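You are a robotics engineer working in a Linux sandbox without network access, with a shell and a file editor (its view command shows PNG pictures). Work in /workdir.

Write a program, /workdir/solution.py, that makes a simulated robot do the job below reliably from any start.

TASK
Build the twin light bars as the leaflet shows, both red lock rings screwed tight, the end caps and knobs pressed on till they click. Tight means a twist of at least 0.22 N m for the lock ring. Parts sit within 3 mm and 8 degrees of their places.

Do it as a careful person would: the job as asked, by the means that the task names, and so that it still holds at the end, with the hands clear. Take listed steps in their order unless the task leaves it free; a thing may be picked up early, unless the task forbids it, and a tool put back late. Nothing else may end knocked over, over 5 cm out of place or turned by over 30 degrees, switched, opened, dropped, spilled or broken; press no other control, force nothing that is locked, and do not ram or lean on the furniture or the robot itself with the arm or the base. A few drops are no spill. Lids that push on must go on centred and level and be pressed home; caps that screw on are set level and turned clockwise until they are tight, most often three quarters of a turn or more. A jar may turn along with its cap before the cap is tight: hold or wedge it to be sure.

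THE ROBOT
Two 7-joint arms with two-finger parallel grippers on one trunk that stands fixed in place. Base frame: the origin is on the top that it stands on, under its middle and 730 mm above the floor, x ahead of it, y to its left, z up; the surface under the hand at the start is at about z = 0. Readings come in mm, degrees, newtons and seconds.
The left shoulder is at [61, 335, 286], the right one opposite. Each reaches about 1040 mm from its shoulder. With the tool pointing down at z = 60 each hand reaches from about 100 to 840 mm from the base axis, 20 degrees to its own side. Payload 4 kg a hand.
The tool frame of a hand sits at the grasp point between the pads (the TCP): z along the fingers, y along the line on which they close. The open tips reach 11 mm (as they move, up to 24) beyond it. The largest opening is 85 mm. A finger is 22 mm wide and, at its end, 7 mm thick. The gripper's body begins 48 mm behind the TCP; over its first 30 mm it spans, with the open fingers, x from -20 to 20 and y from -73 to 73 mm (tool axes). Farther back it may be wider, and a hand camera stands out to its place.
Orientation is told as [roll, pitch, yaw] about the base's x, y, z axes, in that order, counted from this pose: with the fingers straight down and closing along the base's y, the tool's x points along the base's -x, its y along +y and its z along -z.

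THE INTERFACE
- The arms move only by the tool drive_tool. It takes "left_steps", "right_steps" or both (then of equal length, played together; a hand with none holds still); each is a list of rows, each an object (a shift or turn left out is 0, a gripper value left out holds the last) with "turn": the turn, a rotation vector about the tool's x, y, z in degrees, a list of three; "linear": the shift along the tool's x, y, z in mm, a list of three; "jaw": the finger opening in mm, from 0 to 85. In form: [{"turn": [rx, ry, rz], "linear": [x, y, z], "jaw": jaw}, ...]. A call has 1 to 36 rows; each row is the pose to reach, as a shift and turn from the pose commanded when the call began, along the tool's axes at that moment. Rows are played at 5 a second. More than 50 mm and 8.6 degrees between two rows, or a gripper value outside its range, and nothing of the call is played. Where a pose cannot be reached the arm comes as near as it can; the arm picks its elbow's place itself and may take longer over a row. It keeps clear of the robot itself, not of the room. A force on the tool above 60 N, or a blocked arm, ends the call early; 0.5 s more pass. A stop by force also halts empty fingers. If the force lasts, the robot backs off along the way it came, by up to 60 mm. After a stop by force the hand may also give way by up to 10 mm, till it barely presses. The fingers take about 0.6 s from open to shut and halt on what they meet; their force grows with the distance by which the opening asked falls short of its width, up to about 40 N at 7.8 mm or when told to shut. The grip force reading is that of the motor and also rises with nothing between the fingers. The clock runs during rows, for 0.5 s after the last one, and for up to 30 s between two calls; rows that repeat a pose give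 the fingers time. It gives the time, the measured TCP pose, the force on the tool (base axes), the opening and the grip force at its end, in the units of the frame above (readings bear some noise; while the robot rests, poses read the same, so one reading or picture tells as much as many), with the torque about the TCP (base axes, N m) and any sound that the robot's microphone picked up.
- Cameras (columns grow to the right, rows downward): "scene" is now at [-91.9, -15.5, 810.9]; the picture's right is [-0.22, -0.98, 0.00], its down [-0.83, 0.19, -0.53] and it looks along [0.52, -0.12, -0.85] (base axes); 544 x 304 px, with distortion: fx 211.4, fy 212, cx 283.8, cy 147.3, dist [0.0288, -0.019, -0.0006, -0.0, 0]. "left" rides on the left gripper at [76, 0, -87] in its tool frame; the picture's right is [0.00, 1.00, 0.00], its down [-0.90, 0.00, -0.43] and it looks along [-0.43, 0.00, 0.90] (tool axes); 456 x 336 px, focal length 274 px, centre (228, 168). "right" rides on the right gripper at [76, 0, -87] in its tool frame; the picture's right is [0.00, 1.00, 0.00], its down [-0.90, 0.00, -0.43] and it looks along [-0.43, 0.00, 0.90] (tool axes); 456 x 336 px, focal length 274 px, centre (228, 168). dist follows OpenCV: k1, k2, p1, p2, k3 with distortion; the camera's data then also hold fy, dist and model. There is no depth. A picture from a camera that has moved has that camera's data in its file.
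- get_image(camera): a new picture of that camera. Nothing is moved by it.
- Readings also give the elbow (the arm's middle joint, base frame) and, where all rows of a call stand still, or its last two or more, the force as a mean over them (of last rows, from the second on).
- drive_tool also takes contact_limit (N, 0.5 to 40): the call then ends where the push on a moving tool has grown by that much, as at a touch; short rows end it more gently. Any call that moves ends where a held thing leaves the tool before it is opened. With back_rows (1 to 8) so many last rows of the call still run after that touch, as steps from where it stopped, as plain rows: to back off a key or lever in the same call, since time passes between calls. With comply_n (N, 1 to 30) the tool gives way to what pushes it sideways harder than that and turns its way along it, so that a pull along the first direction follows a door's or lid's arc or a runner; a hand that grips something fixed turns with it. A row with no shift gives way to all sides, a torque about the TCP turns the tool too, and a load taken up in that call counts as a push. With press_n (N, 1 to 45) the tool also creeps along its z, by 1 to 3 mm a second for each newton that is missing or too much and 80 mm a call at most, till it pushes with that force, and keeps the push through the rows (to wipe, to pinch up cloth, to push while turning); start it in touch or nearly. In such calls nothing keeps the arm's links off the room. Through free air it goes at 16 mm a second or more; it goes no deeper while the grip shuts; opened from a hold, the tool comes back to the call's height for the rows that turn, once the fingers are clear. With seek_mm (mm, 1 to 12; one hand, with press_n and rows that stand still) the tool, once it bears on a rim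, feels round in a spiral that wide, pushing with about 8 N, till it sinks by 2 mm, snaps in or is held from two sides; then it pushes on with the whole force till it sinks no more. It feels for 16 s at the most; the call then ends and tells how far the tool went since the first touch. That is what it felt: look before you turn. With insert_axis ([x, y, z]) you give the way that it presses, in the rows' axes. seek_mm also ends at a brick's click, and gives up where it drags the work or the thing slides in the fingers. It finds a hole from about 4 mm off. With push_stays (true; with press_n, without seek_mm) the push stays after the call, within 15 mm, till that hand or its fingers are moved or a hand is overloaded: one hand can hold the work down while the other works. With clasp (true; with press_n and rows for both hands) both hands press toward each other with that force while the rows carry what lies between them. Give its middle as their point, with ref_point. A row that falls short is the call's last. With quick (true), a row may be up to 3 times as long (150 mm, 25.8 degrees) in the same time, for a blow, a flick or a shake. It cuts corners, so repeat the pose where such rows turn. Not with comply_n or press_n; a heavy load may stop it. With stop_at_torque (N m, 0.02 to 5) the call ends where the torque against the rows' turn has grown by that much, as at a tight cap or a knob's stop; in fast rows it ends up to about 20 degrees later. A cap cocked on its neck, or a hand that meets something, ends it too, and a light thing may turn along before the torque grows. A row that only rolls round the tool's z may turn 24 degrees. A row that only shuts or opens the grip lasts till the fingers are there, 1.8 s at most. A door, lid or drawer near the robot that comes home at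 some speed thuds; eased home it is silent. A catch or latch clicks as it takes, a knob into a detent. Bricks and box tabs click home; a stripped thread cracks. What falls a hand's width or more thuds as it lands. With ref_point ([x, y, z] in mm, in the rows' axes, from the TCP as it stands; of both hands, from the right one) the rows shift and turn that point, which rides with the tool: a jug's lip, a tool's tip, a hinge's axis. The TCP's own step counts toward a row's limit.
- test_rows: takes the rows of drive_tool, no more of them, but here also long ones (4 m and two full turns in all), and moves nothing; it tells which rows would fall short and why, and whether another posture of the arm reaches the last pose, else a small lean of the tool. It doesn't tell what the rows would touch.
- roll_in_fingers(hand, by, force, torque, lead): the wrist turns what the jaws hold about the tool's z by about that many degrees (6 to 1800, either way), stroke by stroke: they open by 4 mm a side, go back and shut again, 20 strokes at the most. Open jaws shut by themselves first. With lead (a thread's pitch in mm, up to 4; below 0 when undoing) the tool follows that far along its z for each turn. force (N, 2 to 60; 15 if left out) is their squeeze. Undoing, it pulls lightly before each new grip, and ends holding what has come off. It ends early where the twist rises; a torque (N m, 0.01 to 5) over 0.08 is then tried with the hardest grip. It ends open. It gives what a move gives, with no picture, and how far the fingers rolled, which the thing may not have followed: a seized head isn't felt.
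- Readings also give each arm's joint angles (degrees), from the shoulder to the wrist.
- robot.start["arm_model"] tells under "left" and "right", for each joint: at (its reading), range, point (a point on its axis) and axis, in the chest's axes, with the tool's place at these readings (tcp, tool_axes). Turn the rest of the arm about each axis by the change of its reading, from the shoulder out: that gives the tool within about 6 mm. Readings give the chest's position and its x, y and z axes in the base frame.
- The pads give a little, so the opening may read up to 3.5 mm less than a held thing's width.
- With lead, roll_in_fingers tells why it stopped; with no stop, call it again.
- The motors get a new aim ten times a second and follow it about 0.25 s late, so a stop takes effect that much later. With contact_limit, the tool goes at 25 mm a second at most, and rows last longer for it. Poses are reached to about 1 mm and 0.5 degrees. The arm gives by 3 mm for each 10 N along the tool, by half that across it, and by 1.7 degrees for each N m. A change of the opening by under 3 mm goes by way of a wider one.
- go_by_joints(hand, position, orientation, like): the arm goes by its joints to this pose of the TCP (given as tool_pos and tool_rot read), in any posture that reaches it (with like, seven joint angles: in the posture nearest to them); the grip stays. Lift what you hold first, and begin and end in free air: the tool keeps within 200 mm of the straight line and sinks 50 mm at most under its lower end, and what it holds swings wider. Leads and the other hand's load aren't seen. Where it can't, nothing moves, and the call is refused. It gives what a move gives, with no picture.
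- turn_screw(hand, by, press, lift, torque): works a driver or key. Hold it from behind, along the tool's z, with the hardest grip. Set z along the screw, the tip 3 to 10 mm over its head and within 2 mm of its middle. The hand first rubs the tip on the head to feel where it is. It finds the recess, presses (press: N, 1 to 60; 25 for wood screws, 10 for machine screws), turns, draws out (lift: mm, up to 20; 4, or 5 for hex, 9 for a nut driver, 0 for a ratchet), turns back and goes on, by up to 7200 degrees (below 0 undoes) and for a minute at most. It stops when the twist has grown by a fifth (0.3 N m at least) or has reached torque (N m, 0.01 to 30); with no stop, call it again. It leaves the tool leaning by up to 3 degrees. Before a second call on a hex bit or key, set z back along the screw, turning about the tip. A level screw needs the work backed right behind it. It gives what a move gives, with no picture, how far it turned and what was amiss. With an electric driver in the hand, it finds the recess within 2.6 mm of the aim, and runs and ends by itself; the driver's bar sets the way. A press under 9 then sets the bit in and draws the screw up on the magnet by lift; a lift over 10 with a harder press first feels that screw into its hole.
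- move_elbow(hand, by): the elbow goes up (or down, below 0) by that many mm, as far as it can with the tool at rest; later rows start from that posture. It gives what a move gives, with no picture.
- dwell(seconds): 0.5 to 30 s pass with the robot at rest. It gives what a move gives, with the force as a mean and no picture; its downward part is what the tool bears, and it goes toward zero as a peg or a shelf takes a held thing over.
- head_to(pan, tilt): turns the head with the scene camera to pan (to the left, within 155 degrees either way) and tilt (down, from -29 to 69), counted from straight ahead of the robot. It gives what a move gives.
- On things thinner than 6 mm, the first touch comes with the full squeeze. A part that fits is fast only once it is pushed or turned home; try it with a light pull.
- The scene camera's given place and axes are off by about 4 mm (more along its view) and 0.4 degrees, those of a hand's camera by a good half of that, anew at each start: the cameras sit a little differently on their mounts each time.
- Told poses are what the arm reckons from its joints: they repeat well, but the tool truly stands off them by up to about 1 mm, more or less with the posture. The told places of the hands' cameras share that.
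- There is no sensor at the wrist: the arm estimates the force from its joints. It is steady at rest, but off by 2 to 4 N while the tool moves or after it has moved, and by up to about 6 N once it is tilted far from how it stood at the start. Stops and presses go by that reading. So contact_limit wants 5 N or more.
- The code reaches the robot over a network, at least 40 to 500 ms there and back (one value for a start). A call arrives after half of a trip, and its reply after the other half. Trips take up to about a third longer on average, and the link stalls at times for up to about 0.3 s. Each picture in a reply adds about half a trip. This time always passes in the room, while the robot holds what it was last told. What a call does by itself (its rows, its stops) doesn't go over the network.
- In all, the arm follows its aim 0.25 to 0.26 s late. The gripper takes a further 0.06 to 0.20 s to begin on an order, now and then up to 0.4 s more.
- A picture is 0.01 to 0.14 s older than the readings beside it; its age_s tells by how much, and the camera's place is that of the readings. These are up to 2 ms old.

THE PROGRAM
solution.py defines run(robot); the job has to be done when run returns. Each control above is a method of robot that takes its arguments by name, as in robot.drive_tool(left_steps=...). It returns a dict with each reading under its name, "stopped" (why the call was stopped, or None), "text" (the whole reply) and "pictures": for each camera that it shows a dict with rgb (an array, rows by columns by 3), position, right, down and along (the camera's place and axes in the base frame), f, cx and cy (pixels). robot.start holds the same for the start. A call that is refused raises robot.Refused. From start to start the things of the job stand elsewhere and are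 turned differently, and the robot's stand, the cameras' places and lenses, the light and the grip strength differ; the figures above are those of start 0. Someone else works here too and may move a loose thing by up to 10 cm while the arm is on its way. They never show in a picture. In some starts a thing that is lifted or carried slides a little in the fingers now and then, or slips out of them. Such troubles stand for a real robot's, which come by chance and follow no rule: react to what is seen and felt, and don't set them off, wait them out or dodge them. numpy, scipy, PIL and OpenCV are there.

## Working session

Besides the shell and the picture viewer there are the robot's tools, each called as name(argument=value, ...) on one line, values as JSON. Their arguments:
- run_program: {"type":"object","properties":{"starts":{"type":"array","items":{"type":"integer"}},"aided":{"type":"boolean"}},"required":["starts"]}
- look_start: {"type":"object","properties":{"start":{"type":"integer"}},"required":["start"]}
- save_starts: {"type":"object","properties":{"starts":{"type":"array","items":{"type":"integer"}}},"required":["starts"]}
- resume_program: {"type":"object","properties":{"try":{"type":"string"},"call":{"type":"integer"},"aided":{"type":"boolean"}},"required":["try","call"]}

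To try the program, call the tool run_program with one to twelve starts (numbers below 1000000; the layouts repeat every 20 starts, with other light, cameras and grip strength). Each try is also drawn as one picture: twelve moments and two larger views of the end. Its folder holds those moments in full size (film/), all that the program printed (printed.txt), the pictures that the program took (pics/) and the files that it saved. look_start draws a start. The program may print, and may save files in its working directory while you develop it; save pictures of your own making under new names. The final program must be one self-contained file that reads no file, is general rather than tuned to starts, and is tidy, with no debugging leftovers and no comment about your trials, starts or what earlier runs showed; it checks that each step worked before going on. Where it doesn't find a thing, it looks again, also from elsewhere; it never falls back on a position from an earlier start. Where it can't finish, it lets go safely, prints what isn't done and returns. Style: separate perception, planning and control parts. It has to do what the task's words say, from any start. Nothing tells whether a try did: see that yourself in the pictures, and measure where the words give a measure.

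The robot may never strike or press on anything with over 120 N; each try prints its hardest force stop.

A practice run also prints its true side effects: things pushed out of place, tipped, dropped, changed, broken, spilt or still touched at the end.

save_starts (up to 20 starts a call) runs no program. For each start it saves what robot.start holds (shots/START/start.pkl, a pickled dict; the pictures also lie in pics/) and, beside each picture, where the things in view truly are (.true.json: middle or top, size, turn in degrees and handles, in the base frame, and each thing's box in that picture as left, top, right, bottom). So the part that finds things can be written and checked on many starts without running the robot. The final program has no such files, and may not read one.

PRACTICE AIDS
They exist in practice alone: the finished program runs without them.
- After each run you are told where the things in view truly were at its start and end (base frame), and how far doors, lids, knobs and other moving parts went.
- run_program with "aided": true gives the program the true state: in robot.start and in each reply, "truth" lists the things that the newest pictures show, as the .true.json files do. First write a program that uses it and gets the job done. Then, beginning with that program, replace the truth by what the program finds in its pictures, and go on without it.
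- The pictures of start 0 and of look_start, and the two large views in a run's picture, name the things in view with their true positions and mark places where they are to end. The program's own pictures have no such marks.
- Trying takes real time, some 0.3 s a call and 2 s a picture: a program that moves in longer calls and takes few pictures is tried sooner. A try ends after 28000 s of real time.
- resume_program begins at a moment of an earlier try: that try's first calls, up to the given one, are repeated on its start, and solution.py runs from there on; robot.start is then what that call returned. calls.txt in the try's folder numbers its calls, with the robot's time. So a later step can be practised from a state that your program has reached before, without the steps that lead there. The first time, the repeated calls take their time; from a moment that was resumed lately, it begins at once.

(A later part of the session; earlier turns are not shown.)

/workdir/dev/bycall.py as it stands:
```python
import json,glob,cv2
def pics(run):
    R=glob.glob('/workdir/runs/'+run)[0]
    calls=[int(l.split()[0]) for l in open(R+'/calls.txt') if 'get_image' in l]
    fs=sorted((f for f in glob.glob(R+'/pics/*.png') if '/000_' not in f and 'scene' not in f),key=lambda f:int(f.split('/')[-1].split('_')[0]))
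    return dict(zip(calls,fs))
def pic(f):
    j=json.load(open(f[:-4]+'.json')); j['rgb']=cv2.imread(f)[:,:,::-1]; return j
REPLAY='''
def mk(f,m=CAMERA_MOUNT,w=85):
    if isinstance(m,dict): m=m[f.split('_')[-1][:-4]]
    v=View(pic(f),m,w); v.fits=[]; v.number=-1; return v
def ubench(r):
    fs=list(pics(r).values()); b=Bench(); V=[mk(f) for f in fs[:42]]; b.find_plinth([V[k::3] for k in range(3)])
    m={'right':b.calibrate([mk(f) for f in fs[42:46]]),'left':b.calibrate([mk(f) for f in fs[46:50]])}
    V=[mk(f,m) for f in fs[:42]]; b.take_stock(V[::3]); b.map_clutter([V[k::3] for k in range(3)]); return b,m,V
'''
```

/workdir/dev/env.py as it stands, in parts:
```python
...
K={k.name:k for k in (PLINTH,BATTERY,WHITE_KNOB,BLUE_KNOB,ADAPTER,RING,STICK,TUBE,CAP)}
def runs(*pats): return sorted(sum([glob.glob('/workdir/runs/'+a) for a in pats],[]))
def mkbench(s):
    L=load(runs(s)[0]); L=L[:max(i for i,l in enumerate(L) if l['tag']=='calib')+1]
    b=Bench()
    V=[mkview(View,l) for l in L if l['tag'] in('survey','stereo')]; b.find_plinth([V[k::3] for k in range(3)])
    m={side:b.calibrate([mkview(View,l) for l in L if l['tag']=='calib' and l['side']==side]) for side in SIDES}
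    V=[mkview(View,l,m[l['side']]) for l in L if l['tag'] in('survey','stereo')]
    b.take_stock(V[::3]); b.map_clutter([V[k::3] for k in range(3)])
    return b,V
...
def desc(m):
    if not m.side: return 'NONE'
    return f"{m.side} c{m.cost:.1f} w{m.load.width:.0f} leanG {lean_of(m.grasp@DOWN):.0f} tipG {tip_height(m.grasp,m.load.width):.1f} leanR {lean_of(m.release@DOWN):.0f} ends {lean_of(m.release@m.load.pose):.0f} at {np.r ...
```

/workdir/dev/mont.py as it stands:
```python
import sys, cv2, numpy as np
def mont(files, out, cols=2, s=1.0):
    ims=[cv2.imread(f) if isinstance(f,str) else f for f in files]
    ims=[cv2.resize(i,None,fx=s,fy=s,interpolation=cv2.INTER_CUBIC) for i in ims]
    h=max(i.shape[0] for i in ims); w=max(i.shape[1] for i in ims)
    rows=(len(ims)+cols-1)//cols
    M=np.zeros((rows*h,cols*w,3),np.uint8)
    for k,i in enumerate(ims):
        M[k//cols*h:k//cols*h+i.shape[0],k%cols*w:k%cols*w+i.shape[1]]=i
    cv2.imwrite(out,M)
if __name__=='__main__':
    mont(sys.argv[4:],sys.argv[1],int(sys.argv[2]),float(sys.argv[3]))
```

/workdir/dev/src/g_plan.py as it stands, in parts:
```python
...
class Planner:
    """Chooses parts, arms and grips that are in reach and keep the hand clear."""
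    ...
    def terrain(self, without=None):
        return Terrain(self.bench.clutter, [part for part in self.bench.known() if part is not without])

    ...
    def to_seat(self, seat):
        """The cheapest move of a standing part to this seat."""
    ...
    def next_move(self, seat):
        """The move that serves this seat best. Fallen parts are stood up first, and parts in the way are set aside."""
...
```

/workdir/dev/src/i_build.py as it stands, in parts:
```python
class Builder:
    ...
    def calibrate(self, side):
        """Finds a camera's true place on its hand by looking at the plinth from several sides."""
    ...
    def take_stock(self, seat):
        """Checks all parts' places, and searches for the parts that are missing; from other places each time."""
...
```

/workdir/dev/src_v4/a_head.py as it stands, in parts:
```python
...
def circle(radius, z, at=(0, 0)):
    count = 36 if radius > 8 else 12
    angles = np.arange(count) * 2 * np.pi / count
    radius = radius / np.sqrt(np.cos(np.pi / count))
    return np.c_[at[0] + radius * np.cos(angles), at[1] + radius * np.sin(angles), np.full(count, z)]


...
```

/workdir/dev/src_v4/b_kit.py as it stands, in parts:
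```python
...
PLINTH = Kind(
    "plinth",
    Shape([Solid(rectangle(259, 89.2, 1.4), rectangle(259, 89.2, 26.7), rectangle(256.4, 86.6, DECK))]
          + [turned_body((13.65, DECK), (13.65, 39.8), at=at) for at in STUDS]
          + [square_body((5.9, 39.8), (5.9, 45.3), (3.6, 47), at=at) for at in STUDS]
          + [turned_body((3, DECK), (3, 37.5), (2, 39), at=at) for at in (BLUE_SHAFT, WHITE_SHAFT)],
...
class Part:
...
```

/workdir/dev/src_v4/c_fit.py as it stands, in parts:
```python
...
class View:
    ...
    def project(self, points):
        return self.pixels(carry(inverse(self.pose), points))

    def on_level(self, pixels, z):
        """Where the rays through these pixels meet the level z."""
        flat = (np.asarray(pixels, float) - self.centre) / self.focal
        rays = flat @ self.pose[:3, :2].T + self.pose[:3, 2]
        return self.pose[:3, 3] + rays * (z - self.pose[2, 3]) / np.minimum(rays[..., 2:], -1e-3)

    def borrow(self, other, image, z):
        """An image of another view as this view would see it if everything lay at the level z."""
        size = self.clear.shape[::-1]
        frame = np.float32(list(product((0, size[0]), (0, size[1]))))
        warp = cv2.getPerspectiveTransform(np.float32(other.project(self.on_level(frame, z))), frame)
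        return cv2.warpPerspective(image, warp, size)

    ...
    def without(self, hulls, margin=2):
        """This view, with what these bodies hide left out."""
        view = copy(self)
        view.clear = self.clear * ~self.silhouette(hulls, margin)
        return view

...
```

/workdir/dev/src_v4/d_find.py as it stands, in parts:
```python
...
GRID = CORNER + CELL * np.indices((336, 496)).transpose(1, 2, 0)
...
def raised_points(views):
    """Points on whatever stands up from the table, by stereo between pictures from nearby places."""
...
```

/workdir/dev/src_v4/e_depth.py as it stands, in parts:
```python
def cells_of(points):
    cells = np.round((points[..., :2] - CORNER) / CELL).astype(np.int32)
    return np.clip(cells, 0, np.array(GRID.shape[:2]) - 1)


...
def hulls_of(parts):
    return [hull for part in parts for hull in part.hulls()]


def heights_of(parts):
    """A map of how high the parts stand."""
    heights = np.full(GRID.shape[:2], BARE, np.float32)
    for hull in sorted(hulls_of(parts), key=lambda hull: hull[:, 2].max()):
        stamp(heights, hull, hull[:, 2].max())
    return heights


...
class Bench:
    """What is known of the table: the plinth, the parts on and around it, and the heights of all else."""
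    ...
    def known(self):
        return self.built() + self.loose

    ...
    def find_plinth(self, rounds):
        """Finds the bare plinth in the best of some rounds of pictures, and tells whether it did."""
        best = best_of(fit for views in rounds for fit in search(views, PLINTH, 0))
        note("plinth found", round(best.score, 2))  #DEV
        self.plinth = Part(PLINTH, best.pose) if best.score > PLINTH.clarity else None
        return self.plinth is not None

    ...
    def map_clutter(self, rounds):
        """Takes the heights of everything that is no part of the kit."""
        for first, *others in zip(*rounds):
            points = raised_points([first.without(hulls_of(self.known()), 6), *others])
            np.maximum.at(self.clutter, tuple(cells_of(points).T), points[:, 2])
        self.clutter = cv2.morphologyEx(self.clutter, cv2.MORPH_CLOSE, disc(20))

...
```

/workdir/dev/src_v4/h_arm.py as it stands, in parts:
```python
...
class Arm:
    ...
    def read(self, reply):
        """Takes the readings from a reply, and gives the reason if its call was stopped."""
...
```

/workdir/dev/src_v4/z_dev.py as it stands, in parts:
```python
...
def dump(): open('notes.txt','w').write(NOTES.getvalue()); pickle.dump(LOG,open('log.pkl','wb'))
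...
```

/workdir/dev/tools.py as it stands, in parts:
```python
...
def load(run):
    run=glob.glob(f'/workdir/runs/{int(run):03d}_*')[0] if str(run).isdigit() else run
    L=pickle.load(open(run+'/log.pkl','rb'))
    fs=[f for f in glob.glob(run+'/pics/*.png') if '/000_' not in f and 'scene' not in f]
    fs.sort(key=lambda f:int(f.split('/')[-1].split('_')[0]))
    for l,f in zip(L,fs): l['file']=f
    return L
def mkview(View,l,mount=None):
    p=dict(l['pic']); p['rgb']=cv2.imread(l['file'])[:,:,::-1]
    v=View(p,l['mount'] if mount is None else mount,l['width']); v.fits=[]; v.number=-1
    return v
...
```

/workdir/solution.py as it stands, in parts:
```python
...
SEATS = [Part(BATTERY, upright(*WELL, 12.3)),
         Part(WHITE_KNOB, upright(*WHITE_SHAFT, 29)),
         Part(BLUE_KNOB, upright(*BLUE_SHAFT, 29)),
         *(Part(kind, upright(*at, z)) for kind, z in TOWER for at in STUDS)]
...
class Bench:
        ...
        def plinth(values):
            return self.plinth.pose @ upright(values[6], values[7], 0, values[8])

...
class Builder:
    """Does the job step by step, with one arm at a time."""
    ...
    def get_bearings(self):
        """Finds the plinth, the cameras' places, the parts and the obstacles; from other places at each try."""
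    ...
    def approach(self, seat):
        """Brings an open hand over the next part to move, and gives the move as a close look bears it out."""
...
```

```bash
cd /workdir/dev; sed -n 1,146p src/d_find.py; sed -n 1,0p src/e_depth.py; grep -n "def raised_points" -A32 src/*.py | cut -d- -f3-; cat ../runs/043_start509/pics/$(ls ../runs/043_start509/pics | grep json | sed -n 10p)
```

```text
CELL, BARE = 2.5, -50.0
CORNER = np.array([-60.0, -620])
GRID = CORNER + CELL * np.indices((336, 496)).transpose(1, 2, 0)
NUDGES = np.array(list(product(range(-12, 13, 2), range(-12, 13, 2), [0])))
LEVELS = (8, 16, 26, 36, 48, 62, 80, 103, 132, 160, 185, 210, 235, 260)


def likely_spots(views, patch, levels, ceiling=np.inf, grid=GRID):
    """The places under a ceiling where the pictures agree on a lone patch of a colour, from the best down."""
    colour, points = patch
    size = np.clip(length(points[:, :2] - points[:, :2].mean(0)).mean(), 3, 15) / CELL
    levels, scores = [z for z in levels if z < np.max(ceiling)] or levels[:1], []
    for z in levels:
        level = np.dstack([grid, np.full(grid.shape[:2], z)])
        votes, shown = sum(view.likeness(colour, view.project(level)) for view in views)
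        share = votes / (shown + 0.5)
        lone = cv2.GaussianBlur(share, (0, 0), size) - cv2.GaussianBlur(share, (0, 0), 3 * size)
        scores.append(lone * (z < ceiling))
    score = np.max(scores, axis=0)
    peaks = (score == ndimage.maximum_filter(score, 7)) & (score > 0.02)
    spots = np.c_[grid[peaks], np.take(levels, np.argmax(scores, axis=0)[peaks])]
    return list(spots[np.argsort(-score[peaks])])


def colour_match(views, kind, poses):
    """For each pose, how well the pictures show the kind's colours there."""
    shares = []
    for colour, points in kind.patches:
        places = carry(np.array(poses), points)
        votes, shown = sum(view.likeness(colour, view.project(places)) for view in views).mean(2)
        shares.append((votes + 0.001) / (shown + 0.05))
    return np.prod(shares, axis=0) ** (1 / len(shares))


def showing(views, part, share=0.5):
    """The views that show at least this share of a part."""
    return [view for view in views if sample(view.clear, view.project(part.points)).mean() >= share]


def fit_part(views, part, spread, reaches):
    """Refines a part's pose along the base's axes and about its middle, and weighs its colours there."""
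    fit = fit_pose(views, part.kind.shape, part.pose, spread, pose_of(part.middle), reaches=reaches)
    return replace(fit, colour=colour_match(views, part.kind, [fit.pose])[0]) if views else fit


def guesses(views, part, yaws):
    """Poses near a part's, shifted on the level and turned by one of the yaws, that show its colours."""
    kind = part.kind
    poses = np.array([turned_about(carry(part.pose, kind.anchor), (0, 0, yaw)) @ part.pose for yaw in yaws])
    best = poses[colour_match(views, kind, poses).argmax()]
    matches = colour_match(views, kind, [shifted(best, nudge) for nudge in NUDGES])
    if matches.max() < 0.25:
        return []
    poses = shifted(poses, NUDGES[matches > 0.95 * matches.max()].mean(0))
    matches = colour_match(views, kind, poses)
    starts = np.roll(np.arange(len(poses)), -matches.argmax())[::1 if kind.extent > 150 else 8]
    return list(poses[starts[matches[starts] >= 0.7 * matches.max()]])


def settle(views, part, play=360):
    """Fits of a part as it rests, near where it is thought to be and with its yaw within the play."""
    period = min(part.kind.symmetry if part.stands else 360, play)
    poses = [part.pose] + guesses(views, part, np.arange(-period / 2, period / 2 + 0.1, 3))
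    views = showing(views, Part(part.kind, poses[-1]))
    spread = (3, 3, 0, 0, 0, 10 if period else 0)
    return [fit_part(views, Part(part.kind, pose), spread, (5, 3, 2, 2)) for pose in poses]


def best_of(fits):
    return max(fits, key=lambda fit: fit.score, default=Fit())


def search(views, kind, count):
    """Fits of a kind standing on the table, from the best down."""
    spots = likely_spots(views, kind.patches[0], kind.anchor[2:])[:count + 6]
    fits = [best_of(settle(views, Part(kind, pose_of(spot - kind.anchor)))) for spot in spots]
    return sorted(fits, key=lambda fit: -fit.score)


@lru_cache
def tumbled(kind):
    """All ways in which a part may lie, with its anchor at the origin."""
    rolls = (0, 90) if kind is BATTERY else (0,)
    return np.array([upright(yaw=yaw) @ pose_of(turn=(0, tilt, 0)) @ upright(yaw=roll) @ pose_of(-kind.anchor)
                     for yaw, tilt, roll in product(np.arange(0, 360, 7.5), np.arange(0, 181, 7.5), rolls)])


def tumbled_guesses(views, kind, spot):
    """Unlike poses in any orientation that show a kind's colours around a spot, from the likeliest down."""
    poses = shifted(tumbled(kind), spot)
    for stride in (10, 10, 6, 4, 4):
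        nudges = stride * np.vstack([np.eye(3), -np.eye(3), np.zeros(3)])
        matches = np.array([colour_match(views, kind, shifted(poses, nudge)) for nudge in nudges])
        pulls = (matches / matches.max(0)) ** 20
        poses[:, :3, 3] += (pulls / pulls.sum(0)).T @ nudges
        lowest = poses[:, 2, 3] + (poses[:, 2, :3] @ kind.shape.corners.T).min(1)
        gap = lowest - DECK * (lowest > DECK - 8)
        poses[:, 2, 3] -= gap * (gap < 12)
    lies_flat = np.abs(np.sin(2 * np.arccos(poses[:, 2, 2].clip(-1, 1)))) < 0.1
    rank = colour_match(views, kind, poses) * (1 + 0.1 * lies_flat)
    landmarks = carry(poses, kind.shape.corners if kind is BATTERY else box([0], [0], (-kind.extent, kind.extent)))
    chosen, least = [], max(0.5 * rank.max(), 0.2)
    while len(chosen) < 40 and rank.max() > least:
        chosen.append(rank.argmax())
        rank[length(landmarks - landmarks[chosen[-1]]).max(1) < 9] = 0
    return poses[chosen]


def fit_tumbled(views, kind, poses):
    """Fits a part freely from each of the poses, then tries the best of them the other ways up."""
    def refine(pose, turn=0):
        part = Part(kind, pose @ turned_about(kind.middle, (turn, 0, 0)))
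        return fit_part(views, part, (4, 4, 4, 10, 10, 10), (6, 4, 3, 2, 2, 1.5))

    best = max(map(refine, poses), key=lambda fit: fit.evidence)
    best = max((refine(best.pose, turn) for turn in (0, 90, 180, 270)), key=lambda fit: fit.evidence)
    if not kind.shape.marks:
        return best
    marks = Shape(kind.shape.solids, kind.shape.marks, marks_only=True)
    note("marks", *[round(fit_pose(views, marks, f.pose, (0.3,) * 3 + (0,) * 3, reaches=(1.5, 1.5)).evidence, 1) for f in (best, refine(best.pose, 180))])  #DEV
    return max(best, refine(best.pose, 180),
               key=lambda fit: fit_pose(views, marks, fit.pose, (0.3, 0.3, 0.3, 0, 0, 0), reaches=(1.5, 1.5)).evidence)


def raised_points(views):
    """Points on whatever stands up from the table, by stereo between pictures from nearby places."""
    first, details = views[0], [view.detail() for view in views]
    levels = first.pose[2, 3] * (1 - 1 / np.arange(0.96, 3.6, 0.02))
    costs = np.zeros((len(levels), *first.clear.shape), np.float32)
    for cost, level in zip(costs, levels):
        for view, detail in zip(views[1:], details[1:]):
            unlike = cv2.absdiff(first.borrow(view, detail, level), details[0])
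            hidden = 1 - first.clear * first.borrow(view, view.clear, level)
            cost += cv2.blur(cv2.transform(unlike, np.ones((1, 3))) + 10 * hidden, (5, 5))
    best = np.array([row.argmin(0) for row in costs.swapaxes(0, 1)])
    least, shared = costs.min(0), costs[0] < 3
    for number, cost in enumerate(costs):
        cost[abs(best - number) <= 4] = np.inf
    sure = (least + 0.01 < 0.6 * costs.min(0)) & shared & (levels[best] > 8)
    index = np.where(sure, best, -1).astype(np.int16)
    cv2.filterSpeckles(index, -1, 25, 1)
    return first.on_level(np.argwhere(index >= 0)[:, ::-1], levels[index[index >= 0]][:, None])



src/d_find.py:127:def raised_points(views):
    """Points on whatever stands up from the table, by stereo between pictures from nearby places."""
    first, details = views[0], [view.detail() for view in views]
    levels = first.pose[2, 3] * (1 - 1 / np.arange(0.96, 3.6, 0.02))
    costs = np.zeros((len(levels), *first.clear.shape), np.float32)
    for cost, level in zip(costs, levels):
        for view, detail in zip(views[1:], details[1:]):
            unlike = cv2.absdiff(first.borrow(view, detail, level), details[0])
            hidden = 1 - first.clear * first.borrow(view, view.clear, level)
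            cost += cv2.blur(cv2.transform(unlike, np.ones((1, 3))) + 10 * hidden, (5, 5))
    best = np.array([row.argmin(0) for row in costs.swapaxes(0, 1)])
    least, shared = costs.min(0), costs[0] < 3
    for number, cost in enumerate(costs):
        cost[abs(best - number) <= 4] = np.inf
    sure = (least + 0.01 < 0.6 * costs.min(0)) & shared & (levels[best] > 8)
    index = np.where(sure, best, -1).astype(np.int16)
    cv2.filterSpeckles(index, -1, 25, 1)
    return first.on_level(np.argwhere(index >= 0)[:, ::-1], levels[index[index >= 0]][:, None])


def follow_load(view, load):
    """Refines the pose of a part between the pads, and tells whether it still sits as it was gripped."""
    pads = view.tool @ pose_of((0, 0, 15))
    poses = [view.tool @ raised(load.pose, slide) for slide in (0, -6, 6)]
    fit, *slid = (fit_pose([view], load.kind.shape, pose, (1, 0, 0.3, 0, 0.2, 0), pads) for pose in poses)
    note("held", (inverse(view.tool) @ fit.pose - load.pose)[[0, 2], 3], round(fit.support, 2))  #DEV
    view.fits.append((load.kind.name, fit.pose))  #DEV
    if fit.support < max(0.75 * load.kind.clarity, best_of(slid).support):
        return False
    load.pose = inverse(view.tool) @ fit.pose
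    return True
{"position": [386.8, 95.7, 397.6], "right": [-0.9849, 0.1732, -0.0042], "down": [0.1546, 0.8894, 0.4302], "along": [0.0782, 0.423, -0.9027], "f": 274.0, "cx": 228.0, "cy": 168.0, "age_s": 0.122}
```

```bash
cd /workdir/dev; cat src_v4/*.py > ../solution.py; cat >> ../solution.py <<'P'

def run(robot):
    B=Builder(robot); b=B.bench
    try:
        B.get_bearings()
        pickle.dump((b.plinth.pose,[(p.kind.name,p.pose) for p in b.loose],b.clutter,b.work_area),open('bench.pkl','wb'))
        B.approach(SEATS[0])
    finally: dump()
P
```

```text
(no output)
```

run_program(starts=[509], aided=true)

```text
start 509: the program ran to its end; ended at 198 s after 115 calls; force stops 0; side effects: none; picture: runs/044_start509/film.png
truly, at the start (base frame, mm): light bar plinth middle [295.0, 40.0, 24.0], turned -90.0 degrees; foot adapter middle [237.0, 210.0, 13.0], turned 37.0 degrees; light stick middle [423.0, 91.0, 54.0], turned -27.0 degrees; diffuser tube middle [160.0, 20.0, 39.0], turned 154.0 degrees; light stick middle [201.0, 157.0, 54.0], turned -57.0 degrees; diffuser tube middle [225.0, 334.0, 39.0], turned 58.0 degrees; foot adapter middle [131.0, -121.0, 13.0], turned -174.0 degrees; light stick middle [416.0, 10.0, 54.0], turned -17.0 degrees; diffuser tube middle [378.0, -231.0, 39.0], turned 40.0 degrees; light stick middle [372.0, 61.0, 54.0], turned 178.0 degrees; diffuser tube middle [432.0, -291.0, 39.0], turned -32.0 degrees; battery pack middle [292.0, -177.0, 15.0], turned 46.0 degrees; lock ring middle [295.0, 248.0, 8.0], turned -91.0 degrees; end cap middle [409.0, 157.0, 10.0], turned -79.0 degrees; blue knob middle [183.0, 73.0, 8.0], turned 81.0 degrees; lock ring middle [179.0, -295.0, 8.0], turned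 7.0 degrees
truly, at the end (base frame, mm): light bar plinth middle [295.0, 40.0, 24.0], turned -90.0 degrees; foot adapter middle [237.0, 210.0, 13.0], turned 37.0 degrees; light stick middle [423.0, 91.0, 54.0], turned -27.0 degrees; diffuser tube middle [160.0, 20.0, 39.0], turned 154.0 degrees; light stick middle [201.0, 157.0, 54.0], turned -57.0 degrees; diffuser tube middle [225.0, 334.0, 39.0], turned 58.0 degrees; foot adapter middle [131.0, -121.0, 13.0], turned -174.0 degrees; light stick middle [416.0, 10.0, 54.0], turned -17.0 degrees; diffuser tube middle [378.0, -231.0, 39.0], turned 40.0 degrees; light stick middle [372.0, 61.0, 54.0], turned 178.0 degrees; diffuser tube middle [432.0, -291.0, 39.0], turned -32.0 degrees; battery pack middle [292.0, -177.0, 15.0], turned 46.0 degrees; lock ring middle [295.0, 248.0, 8.0], turned -91.0 degrees; end cap middle [409.0, 157.0, 10.0], turned -79.0 degrees; blue knob middle [183.0, 73.0, 8.0], turned 81.0 degrees; lock ring middle [179.0, -295.0, 8.0], turned 7.0 degrees
```

```bash
cd /workdir; cut -c1-260 runs/044_start509/notes.txt
```

```text
    -1 short [380. 470. 370.] [ 0. -0.  0.] 119.99999999999997 [415.8 368.4 304.2] [ -47.7   65.8 -125.    97.7   57.6  117.4  175.4] ['left hand out of reach, approached as far as the arm can: row 9 (row 9: joint 6, 7 at its end (1 is at the shoulder); short 
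    -1 short [415.8 368.4 370. ] [-0.1 -0.2  0. ] -61.19982546685327 [414.5 367.1 311. ] [ -47.6   64.9 -125.2   97.    57.1  117.7  175.3] ['left hand out of reach, approached as far as the arm can: row 1 (row 1: joint 6, 7 at its end (1 is at the shoulder); 
    41 plinth found 0.32
    45 mount [-1.   2.8  2.9 -0.2  0.1  0.3  2.8  1.2 -0. ] 0.81
    49 mount [ 0.9 -1.4 -2.9 -0.   0.   0.  -0.5 -0.2  0.1] 0.81
    49 found light stick [201.3 156.8   0. ] 0.63
    49 found light stick [372.1  60.8   0. ] 0.59
    49 found light stick [415.4   9.8   0. ] 0.58
    49 found light stick [423.1  90.3   0. ] 0.57
    49 found diffuser tube [160.1  19.6   0. ] 0.74
    49 found diffuser tube [ 377.7 -231.8    0. ] 0.74
    49 found diffuser tube [ 431.6 -292.     0. ] 0.7
    49 found diffuser tube [225.2 334.4   0. ] 0.69
    49 found battery pack [ 292.3 -176.9    0. ] 0.82
    49 found lock ring [ 179.2 -294.9    0. ] 0.78
    49 found lock ring [295.3 248.3   0. ] 0.75
    49 found foot adapter [237. 210.   0.] 0.71
    49 found foot adapter [ 131.5 -120.6    0. ] 0.63
    49 found end cap [409.  157.4   0. ] 0.87
    49 found end cap [123.5  91.7   0. ] 0.84
    49 spare end cap [314.3 616.3   0. ] 0.46
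    49 spare end cap [362.  520.1   0. ] 0.26
    49 spare end cap [350.3 382.8   0. ] 0.26
    49 found blue knob [183.8  73.2   0. ] 0.92
    49 spare blue knob [285.2 564.1   0. ] 0.42
    49 found white knob [370.6 227.8   0. ] 0.7
    49 spare white knob [ 481.3 -193.1    0. ] 0.3
    49 STEP battery pack 165.8
    49 plan battery pack to seat left 44.3 36 [ 292.3 -176.9   41. ] [ 0. -0.  0.] 46 [312.1  40.1  53.3] [ 0. -0.  0.] 90 ends at lean 0
    49 test left hand would fall short: row 10, 11, 12, 13, 14, 15, 16, 17, 18, 19, 20, 21 (row 10: joint 6, 7 at its end (1 is at the shoulder); short by 16.0 mm and 83.0 degrees; another posture of the arm reac
    49 plan battery pack aside right 33.7 36 [ 292.3 -176.9   41. ] [ 0. -0.  0.] 46 [ 292.5 -177.5   41. ] [ 0. -0.  0.] 180 ends at lean 0
    50 locate battery pack [ 292.4 -177.2    0. ] [ 0.1 -0.3] 0 0.95 0.95
```

```bash
cd /workdir/dev; cp ../runs/044_start509/bench.pkl benches/044_start509.pkl; cat > t30.py <<'P'
exec(open('/workdir/dev/env.py').read())
pl,loose,cl,wa=pickle.load(open('benches/044_start509.pkl','rb'))
b=Bench(); b.plinth=Part(PLINTH,pl); b.loose=[Part(K[n],p) for n,p in loose]; b.clutter=cl; b.work_area=wa
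P=Planner(b); print(desc(P.to_seat(SEATS[0])), desc(P.next_move(SEATS[0])),P.next_move(SEATS[0]).part.kind.name)
H=P.terrain().heights; im=cv2.applyColorMap(np.uint8(np.clip(H,0,200)*1.27),cv2.COLORMAP_JET); im[(b.clutter>0)&((np.indices(H.shape).sum(0)%2)==0)]=255
cv2.imwrite('/tmp/m.png',cv2.resize(im[::-1,::-1],None,fx=2,fy=2,interpolation=cv2.INTER_NEAREST))
lab,n=ndimage.label(cl>0)
for i in range(1,n+1):
    k=lab==i
    if wa[k].any(): print(GRID[k].mean(0).round(),k.sum(),cl[k].max())
P
python t30.py
```

```text
left c44.3 w36 leanG 0 tipG 18.5 leanR 0 ends 0 at [312.  40.  12.] left c27.6 w15 leanG 0 tipG 47.0 leanR 0 ends 0 at [ 182. -198.    0.] light stick
[ 345. -114.] 6 284.9705
[348.   7.] 4 284.9705
```

View /tmp/m.png

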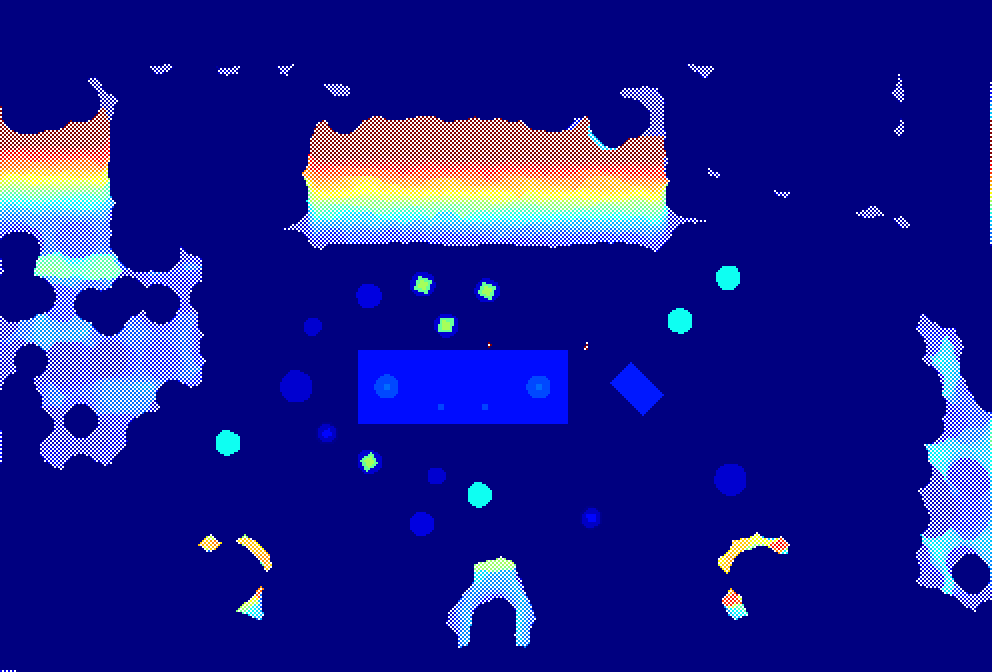

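```bash
cd /workdir/dev; cat tools.py | head -50; cat > t31.py <<'P'
exec(open('/workdir/dev/env.py').read())
b,V=mkbench('044_start509')
pl,loose,cl,wa=pickle.load(open('benches/044_start509.pkl','rb'))
print('diff cells',(np.abs(b.clutter-cl)>5).sum())
for i in range(0,42,3):
    f=V[i].without(hulls_of(b.known()),6); p=raised_points([f,V[i+1],V[i+2]])
    k=(p[:,2]>150)&(wa[tuple(cells_of(p).T)]>0)
    if k.any(): print(i,k.sum(),p[k].mean(0),f.pose[:3,3],f.project(p[k]).min(0),f.project(p[k]).max(0))
P
python t31.py
```

```text
import sys,pickle,glob; sys.path.insert(0,'/workdir/dev')
from mont import mont
import numpy as np, cv2
np.set_printoptions(precision=2,suppress=True,linewidth=170)
def overlay(view,items,s=5,size=None,g=0.65,label=None,centre=None):
    """items: (shape, pose)"""
    P=[view.outline(sh,np.linalg.inv(view.pose)@po)[1] for sh,po in items]
    A=np.vstack(P) if P else np.zeros((0,2))
    im=view.rgb
    if size is None: x0=y0=0; h,w=im.shape[:2]
    else:
        w,h=size; c=((A.min(0)+A.max(0))/2 if centre is None else np.array(centre)); c=np.clip(c,0,im.shape[1::-1]); x0,y0=int(c[0]-w/2),int(c[1]-h/2)
    im=np.pad(im,((400,400),(400,400),(0,0)))[400+y0:400+y0+h,400+x0:400+x0+w,::-1]
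    im=cv2.resize((255*(im/255.)**g).astype('u1'),None,fx=s,fy=s,interpolation=cv2.INTER_CUBIC)
    for p in A:
        q=(p-[x0,y0]+.5)*s-.5
        if np.abs(q).max()<1e4: cv2.circle(im,(int(round(q[0])),int(round(q[1]))),1 if s>2 else 0,(0,255,0),-1)
    if label: cv2.putText(im,label,(3,14),0,0.5,(0,255,255),1)
    return im
def load(run):
    run=glob.glob(f'/workdir/runs/{int(run):03d}_*')[0] if str(run).isdigit() else run
    L=pickle.load(open(run+'/log.pkl','rb'))
    fs=[f for f in glob.glob(run+'/pics/*.png') if '/000_' not in f and 'scene' not in f]
    fs.sort(key=lambda f:int(f.split('/')[-1].split('_')[0]))
    for l,f in zip(L,fs): l['file']=f
    return L
def mkview(View,l,mount=None):
    p=dict(l['pic']); p['rgb']=cv2.imread(l['file'])[:,:,::-1]
    v=View(p,l['mount'] if mount is None else mount,l['width']); v.fits=[]; v.number=-1
    return v
NAMES={'battery pack':'battery','white knob':'white knob','blue knob':'blue knob','foot adapter':'adapter','lock ring':'ring','light stick':'stick','diffuser tube':'tube','end cap':'cap','light bar plinth':'plinth'}
def truths(L):
    T=[]
    for l in L:
        for t in l['truth'] or []:
            if not any(u['name']==t['name'] and np.linalg.norm(np.subtract(u['centre'],t['centre']))<5 for u in T): T.append(t)
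    return T
diff cells 2370
```

```bash
cd /workdir; python - <<'P'
import cv2,glob,numpy as np
from PIL import Image
for r in ('043_start509','044_start509'):
    fs=sorted(glob.glob(f'runs/{r}/pics/*.png')); f=fs[8]; im=Image.open(f); print(f,im.mode,im.size,len(np.unique(np.array(im.convert('RGB')).reshape(-1,3),axis=0)))
a=cv2.imread(sorted(glob.glob('runs/043_start509/pics/*.png'))[8]).astype(int); b=cv2.imread(sorted(glob.glob('runs/044_start509/pics/*.png'))[8]).astype(int); print(np.abs(a-b).mean())
import pickle
L=pickle.load(open('runs/044_start509/log.pkl','rb')); print(L[5]['pic'],L[5]['width'])
print(cv2.__version__,np.__version__)
P
ls runs/044_start509/pics | head -12; ls runs/044_start509/pics/*.png | wc -l; cat dev/tools.py | tail -5
```

```text
runs/043_start509/pics/021_left.png RGB (456, 336) 11672
runs/044_start509/pics/021_left.png RGB (456, 336) 11681
3.5119091130604287
{'position': array([359. , -62.5, 382.5]), 'right': array([-0.6394, -0.7689, -0.0016]), 'down': array([-0.6259,  0.5192,  0.582 ]), 'along': array([-0.4467,  0.3731, -0.8132]), 'f': 274.0, 'cx': 228.0, 'cy': 168.0, 'age_s': 0.133, 'rgb': None} 85.0
4.12.0 2.3.5
000_left.json
000_left.png
000_right.json
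000_right.png
000_scene.json
000_scene.png
009_left.json
009_left.png
011_left.json
011_left.png
014_left.json
014_left.png
54
    T=[]
    for l in L:
        for t in l['truth'] or []:
            if not any(u['name']==t['name'] and np.linalg.norm(np.subtract(u['centre'],t['centre']))<5 for u in T): T.append(t)
    return T
```

```bash
cd /workdir/dev; cat > t31.py <<'P'
exec(open('/workdir/dev/env.py').read())
b,V=mkbench('044_start509')
L=load(runs('044_start509')[0]); W=[mkview(View,l) for l in L[:42]]
for w,v in zip(W,V): w.pose=v.pose
V=W; b.clutter=heights_of([]); b.take_stock(V[::3]); b.map_clutter([V[k::3] for k in range(3)])
pl,loose,cl,wa=pickle.load(open('benches/044_start509.pkl','rb'))
print('diff cells',(np.abs(b.clutter-cl)>5).sum())
for i in range(0,42,3):
    f=V[i].without(hulls_of(b.known()),6); p=raised_points([f,V[i+1],V[i+2]])
    k=(p[:,2]>150)&(wa[tuple(cells_of(p).T)]>0)
    if k.any():
        print(i,k.sum(),p[k].mean(0),f.pose[:3,3],f.project(p[k]).min(0),f.project(p[k]).max(0))
        ims=[]
        for v in (f,V[i+1],V[i+2]):
            im=v.rgb[:,:,::-1].copy(); im[...,2][v.clear==0]=120
            for q in v.project(p[k]).round().astype(int): cv2.circle(im,tuple(map(int,q)),0,(0,255,0))
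            ims.append(im)
        cv2.imwrite('/tmp/m.png',np.hstack(ims))
P
python t31.py
```

```text
diff cells 849
33 72 [346.62 -40.15 284.97] [257.77 -82.33 395.42] [158. 225.] [404. 237.]
```

View /tmp/m.png

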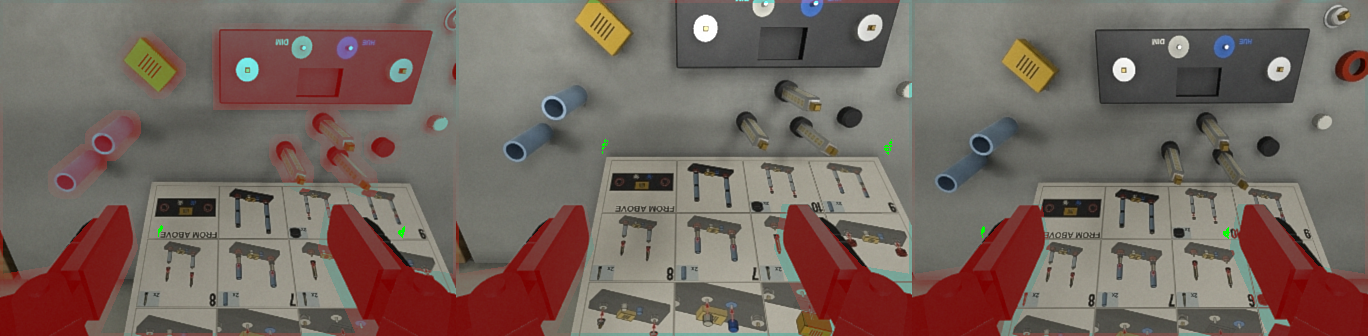

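```bash
cd /workdir/dev; cat > t32.py <<'P'
exec(open('/workdir/dev/env.py').read())
from bycall import *
exec(REPLAY)
def raw(views):
    first, details = views[0], [view.detail() for view in views]
    levels = first.pose[2, 3] * (1 - 1 / np.arange(0.96, 3.6, 0.02))
    costs = np.zeros((len(levels), *first.clear.shape), np.float32)
    for cost, level in zip(costs, levels):
        for view, detail in zip(views[1:], details[1:]):
            unlike = cv2.absdiff(first.borrow(view, detail, level), details[0])
            hidden = 1 - first.clear * first.borrow(view, view.clear, level)
            cost += cv2.blur(cv2.transform(unlike, np.ones((1, 3))) + 10 * hidden, (5, 5))
    best = np.array([row.argmin(0) for row in costs.swapaxes(0, 1)])
    least, shared = costs.min(0), costs[0] < 3
    for number, cost in enumerate(costs):
        cost[abs(best - number) <= 4] = np.inf
    sure = (least + 0.01 < 0.6 * costs.min(0)) & shared & (levels[best] > 8)
    blank=2*cv2.blur(np.abs(details[0]).sum(2),(5,5)); out=[]
    for k in (99,.9,.75,.6):
        index = np.where(sure&(least<k*blank), best, -1).astype(np.int16)
        cv2.filterSpeckles(index, -1, 25, 1)
        out.append(np.float32(first.on_level(np.argwhere(index >= 0)[:, ::-1], levels[index[index >= 0]][:, None])))
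    return out
import os; os.makedirs('/tmp/pts',exist_ok=True)
R=[r.split('/')[-1] for r in runs('043*','042*','03[01]*','02[689]*') if '411' not in r][::-1]
for r in R[int(sys.argv[1])::2]:
    fs=list(pics(r).values()); b=Bench(); V=[mk(f) for f in fs[:42]]; b.find_plinth([V[k::3] for k in range(3)])
    m={'right':b.calibrate([mk(f) for f in fs[42:46]]),'left':b.calibrate([mk(f) for f in fs[46:50]])}
    for v,f in zip(V,fs): v.pose=v.tool@m[f.split('_')[-1][:-4]]
    b.take_stock(V[::3])
    for v in V: v.cache.clear()
    pts=[raw([V[i].without(hulls_of(b.known()),6),V[i+1],V[i+2]]) for i in range(0,42,3)]
    pickle.dump((b.plinth.pose,[(p.kind.name,p.pose) for p in b.loose],pts,b.work_area),open(f'/tmp/pts/{r}.pkl','wb')); print(r,flush=True)
P
(python t32.py 0 > /tmp/p0.txt 2>&1 &  python t32.py 1 > /tmp/p1.txt 2>&1; wait); cat /tmp/p0.txt /tmp/p1.txt | wc -l
```

```text
Still running in the background as job /tmp/bash_jobs.1000/16a746e5d63c (pid 12838).
```

```bash
cd /workdir/dev; cat t32.py; ls /tmp/pts | wc -l; cat /tmp/bash_jobs.1000/16a746e5d63c/stdout | tail; cat /tmp/bash_jobs.1000/16a746e5d63c/stderr | tail; wc -l src/*; cat mkfinal.sh
```

```text
exec(open('/workdir/dev/env.py').read())
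from bycall import *
exec(REPLAY)
def raw(views):
    first, details = views[0], [view.detail() for view in views]
    levels = first.pose[2, 3] * (1 - 1 / np.arange(0.96, 3.6, 0.02))
    costs = np.zeros((len(levels), *first.clear.shape), np.float32)
    for cost, level in zip(costs, levels):
        for view, detail in zip(views[1:], details[1:]):
            unlike = cv2.absdiff(first.borrow(view, detail, level), details[0])
            hidden = 1 - first.clear * first.borrow(view, view.clear, level)
            cost += cv2.blur(cv2.transform(unlike, np.ones((1, 3))) + 10 * hidden, (5, 5))
    best = np.array([row.argmin(0) for row in costs.swapaxes(0, 1)])
    least, shared = costs.min(0), costs[0] < 3
    for number, cost in enumerate(costs):
        cost[abs(best - number) <= 4] = np.inf
    sure = (least + 0.01 < 0.6 * costs.min(0)) & shared & (levels[best] > 8)
    blank=2*cv2.blur(np.abs(details[0]).sum(2),(5,5)); out=[]
    for k in (99,.9,.75,.6):
        index = np.where(sure&(least<k*blank), best, -1).astype(np.int16)
        cv2.filterSpeckles(index, -1, 25, 1)
        out.append(np.float32(first.on_level(np.argwhere(index >= 0)[:, ::-1], levels[index[index >= 0]][:, None])))
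    return out
import os; os.makedirs('/tmp/pts',exist_ok=True)
R=[r.split('/')[-1] for r in runs('043*','042*','03[01]*','02[689]*') if '411' not in r][::-1]
for r in R[int(sys.argv[1])::2]:
    fs=list(pics(r).values()); b=Bench(); V=[mk(f) for f in fs[:42]]; b.find_plinth([V[k::3] for k in range(3)])
    m={'right':b.calibrate([mk(f) for f in fs[42:46]]),'left':b.calibrate([mk(f) for f in fs[46:50]])}
    for v,f in zip(V,fs): v.pose=v.tool@m[f.split('_')[-1][:-4]]
    b.take_stock(V[::3])
    for v in V: v.cache.clear()
    pts=[raw([V[i].without(hulls_of(b.known()),6),V[i+1],V[i+2]]) for i in range(0,42,3)]
    pickle.dump((b.plinth.pose,[(p.kind.name,p.pose) for p in b.loose],pts,b.work_area),open(f'/tmp/pts/{r}.pkl','wb')); print(r,flush=True)
49
49
  195 src/a_head.py
  167 src/b_kit.py
  220 src/c_fit.py
  157 src/d_find.py
  254 src/e_depth.py
  113 src/f_reach.py
  321 src/g_plan.py
  149 src/h_arm.py
  385 src/i_build.py
   24 src/z_dev.py
 1985 total
#!/bin/bash
cd /workdir/dev; cat src/[a-i]*.py | grep -v '#DEV$' > ../solution.py; python3 -c "import sys; sys.path.insert(0,'/workdir'); import solution" && wc -l ../solution.py
python3 lint.py
```

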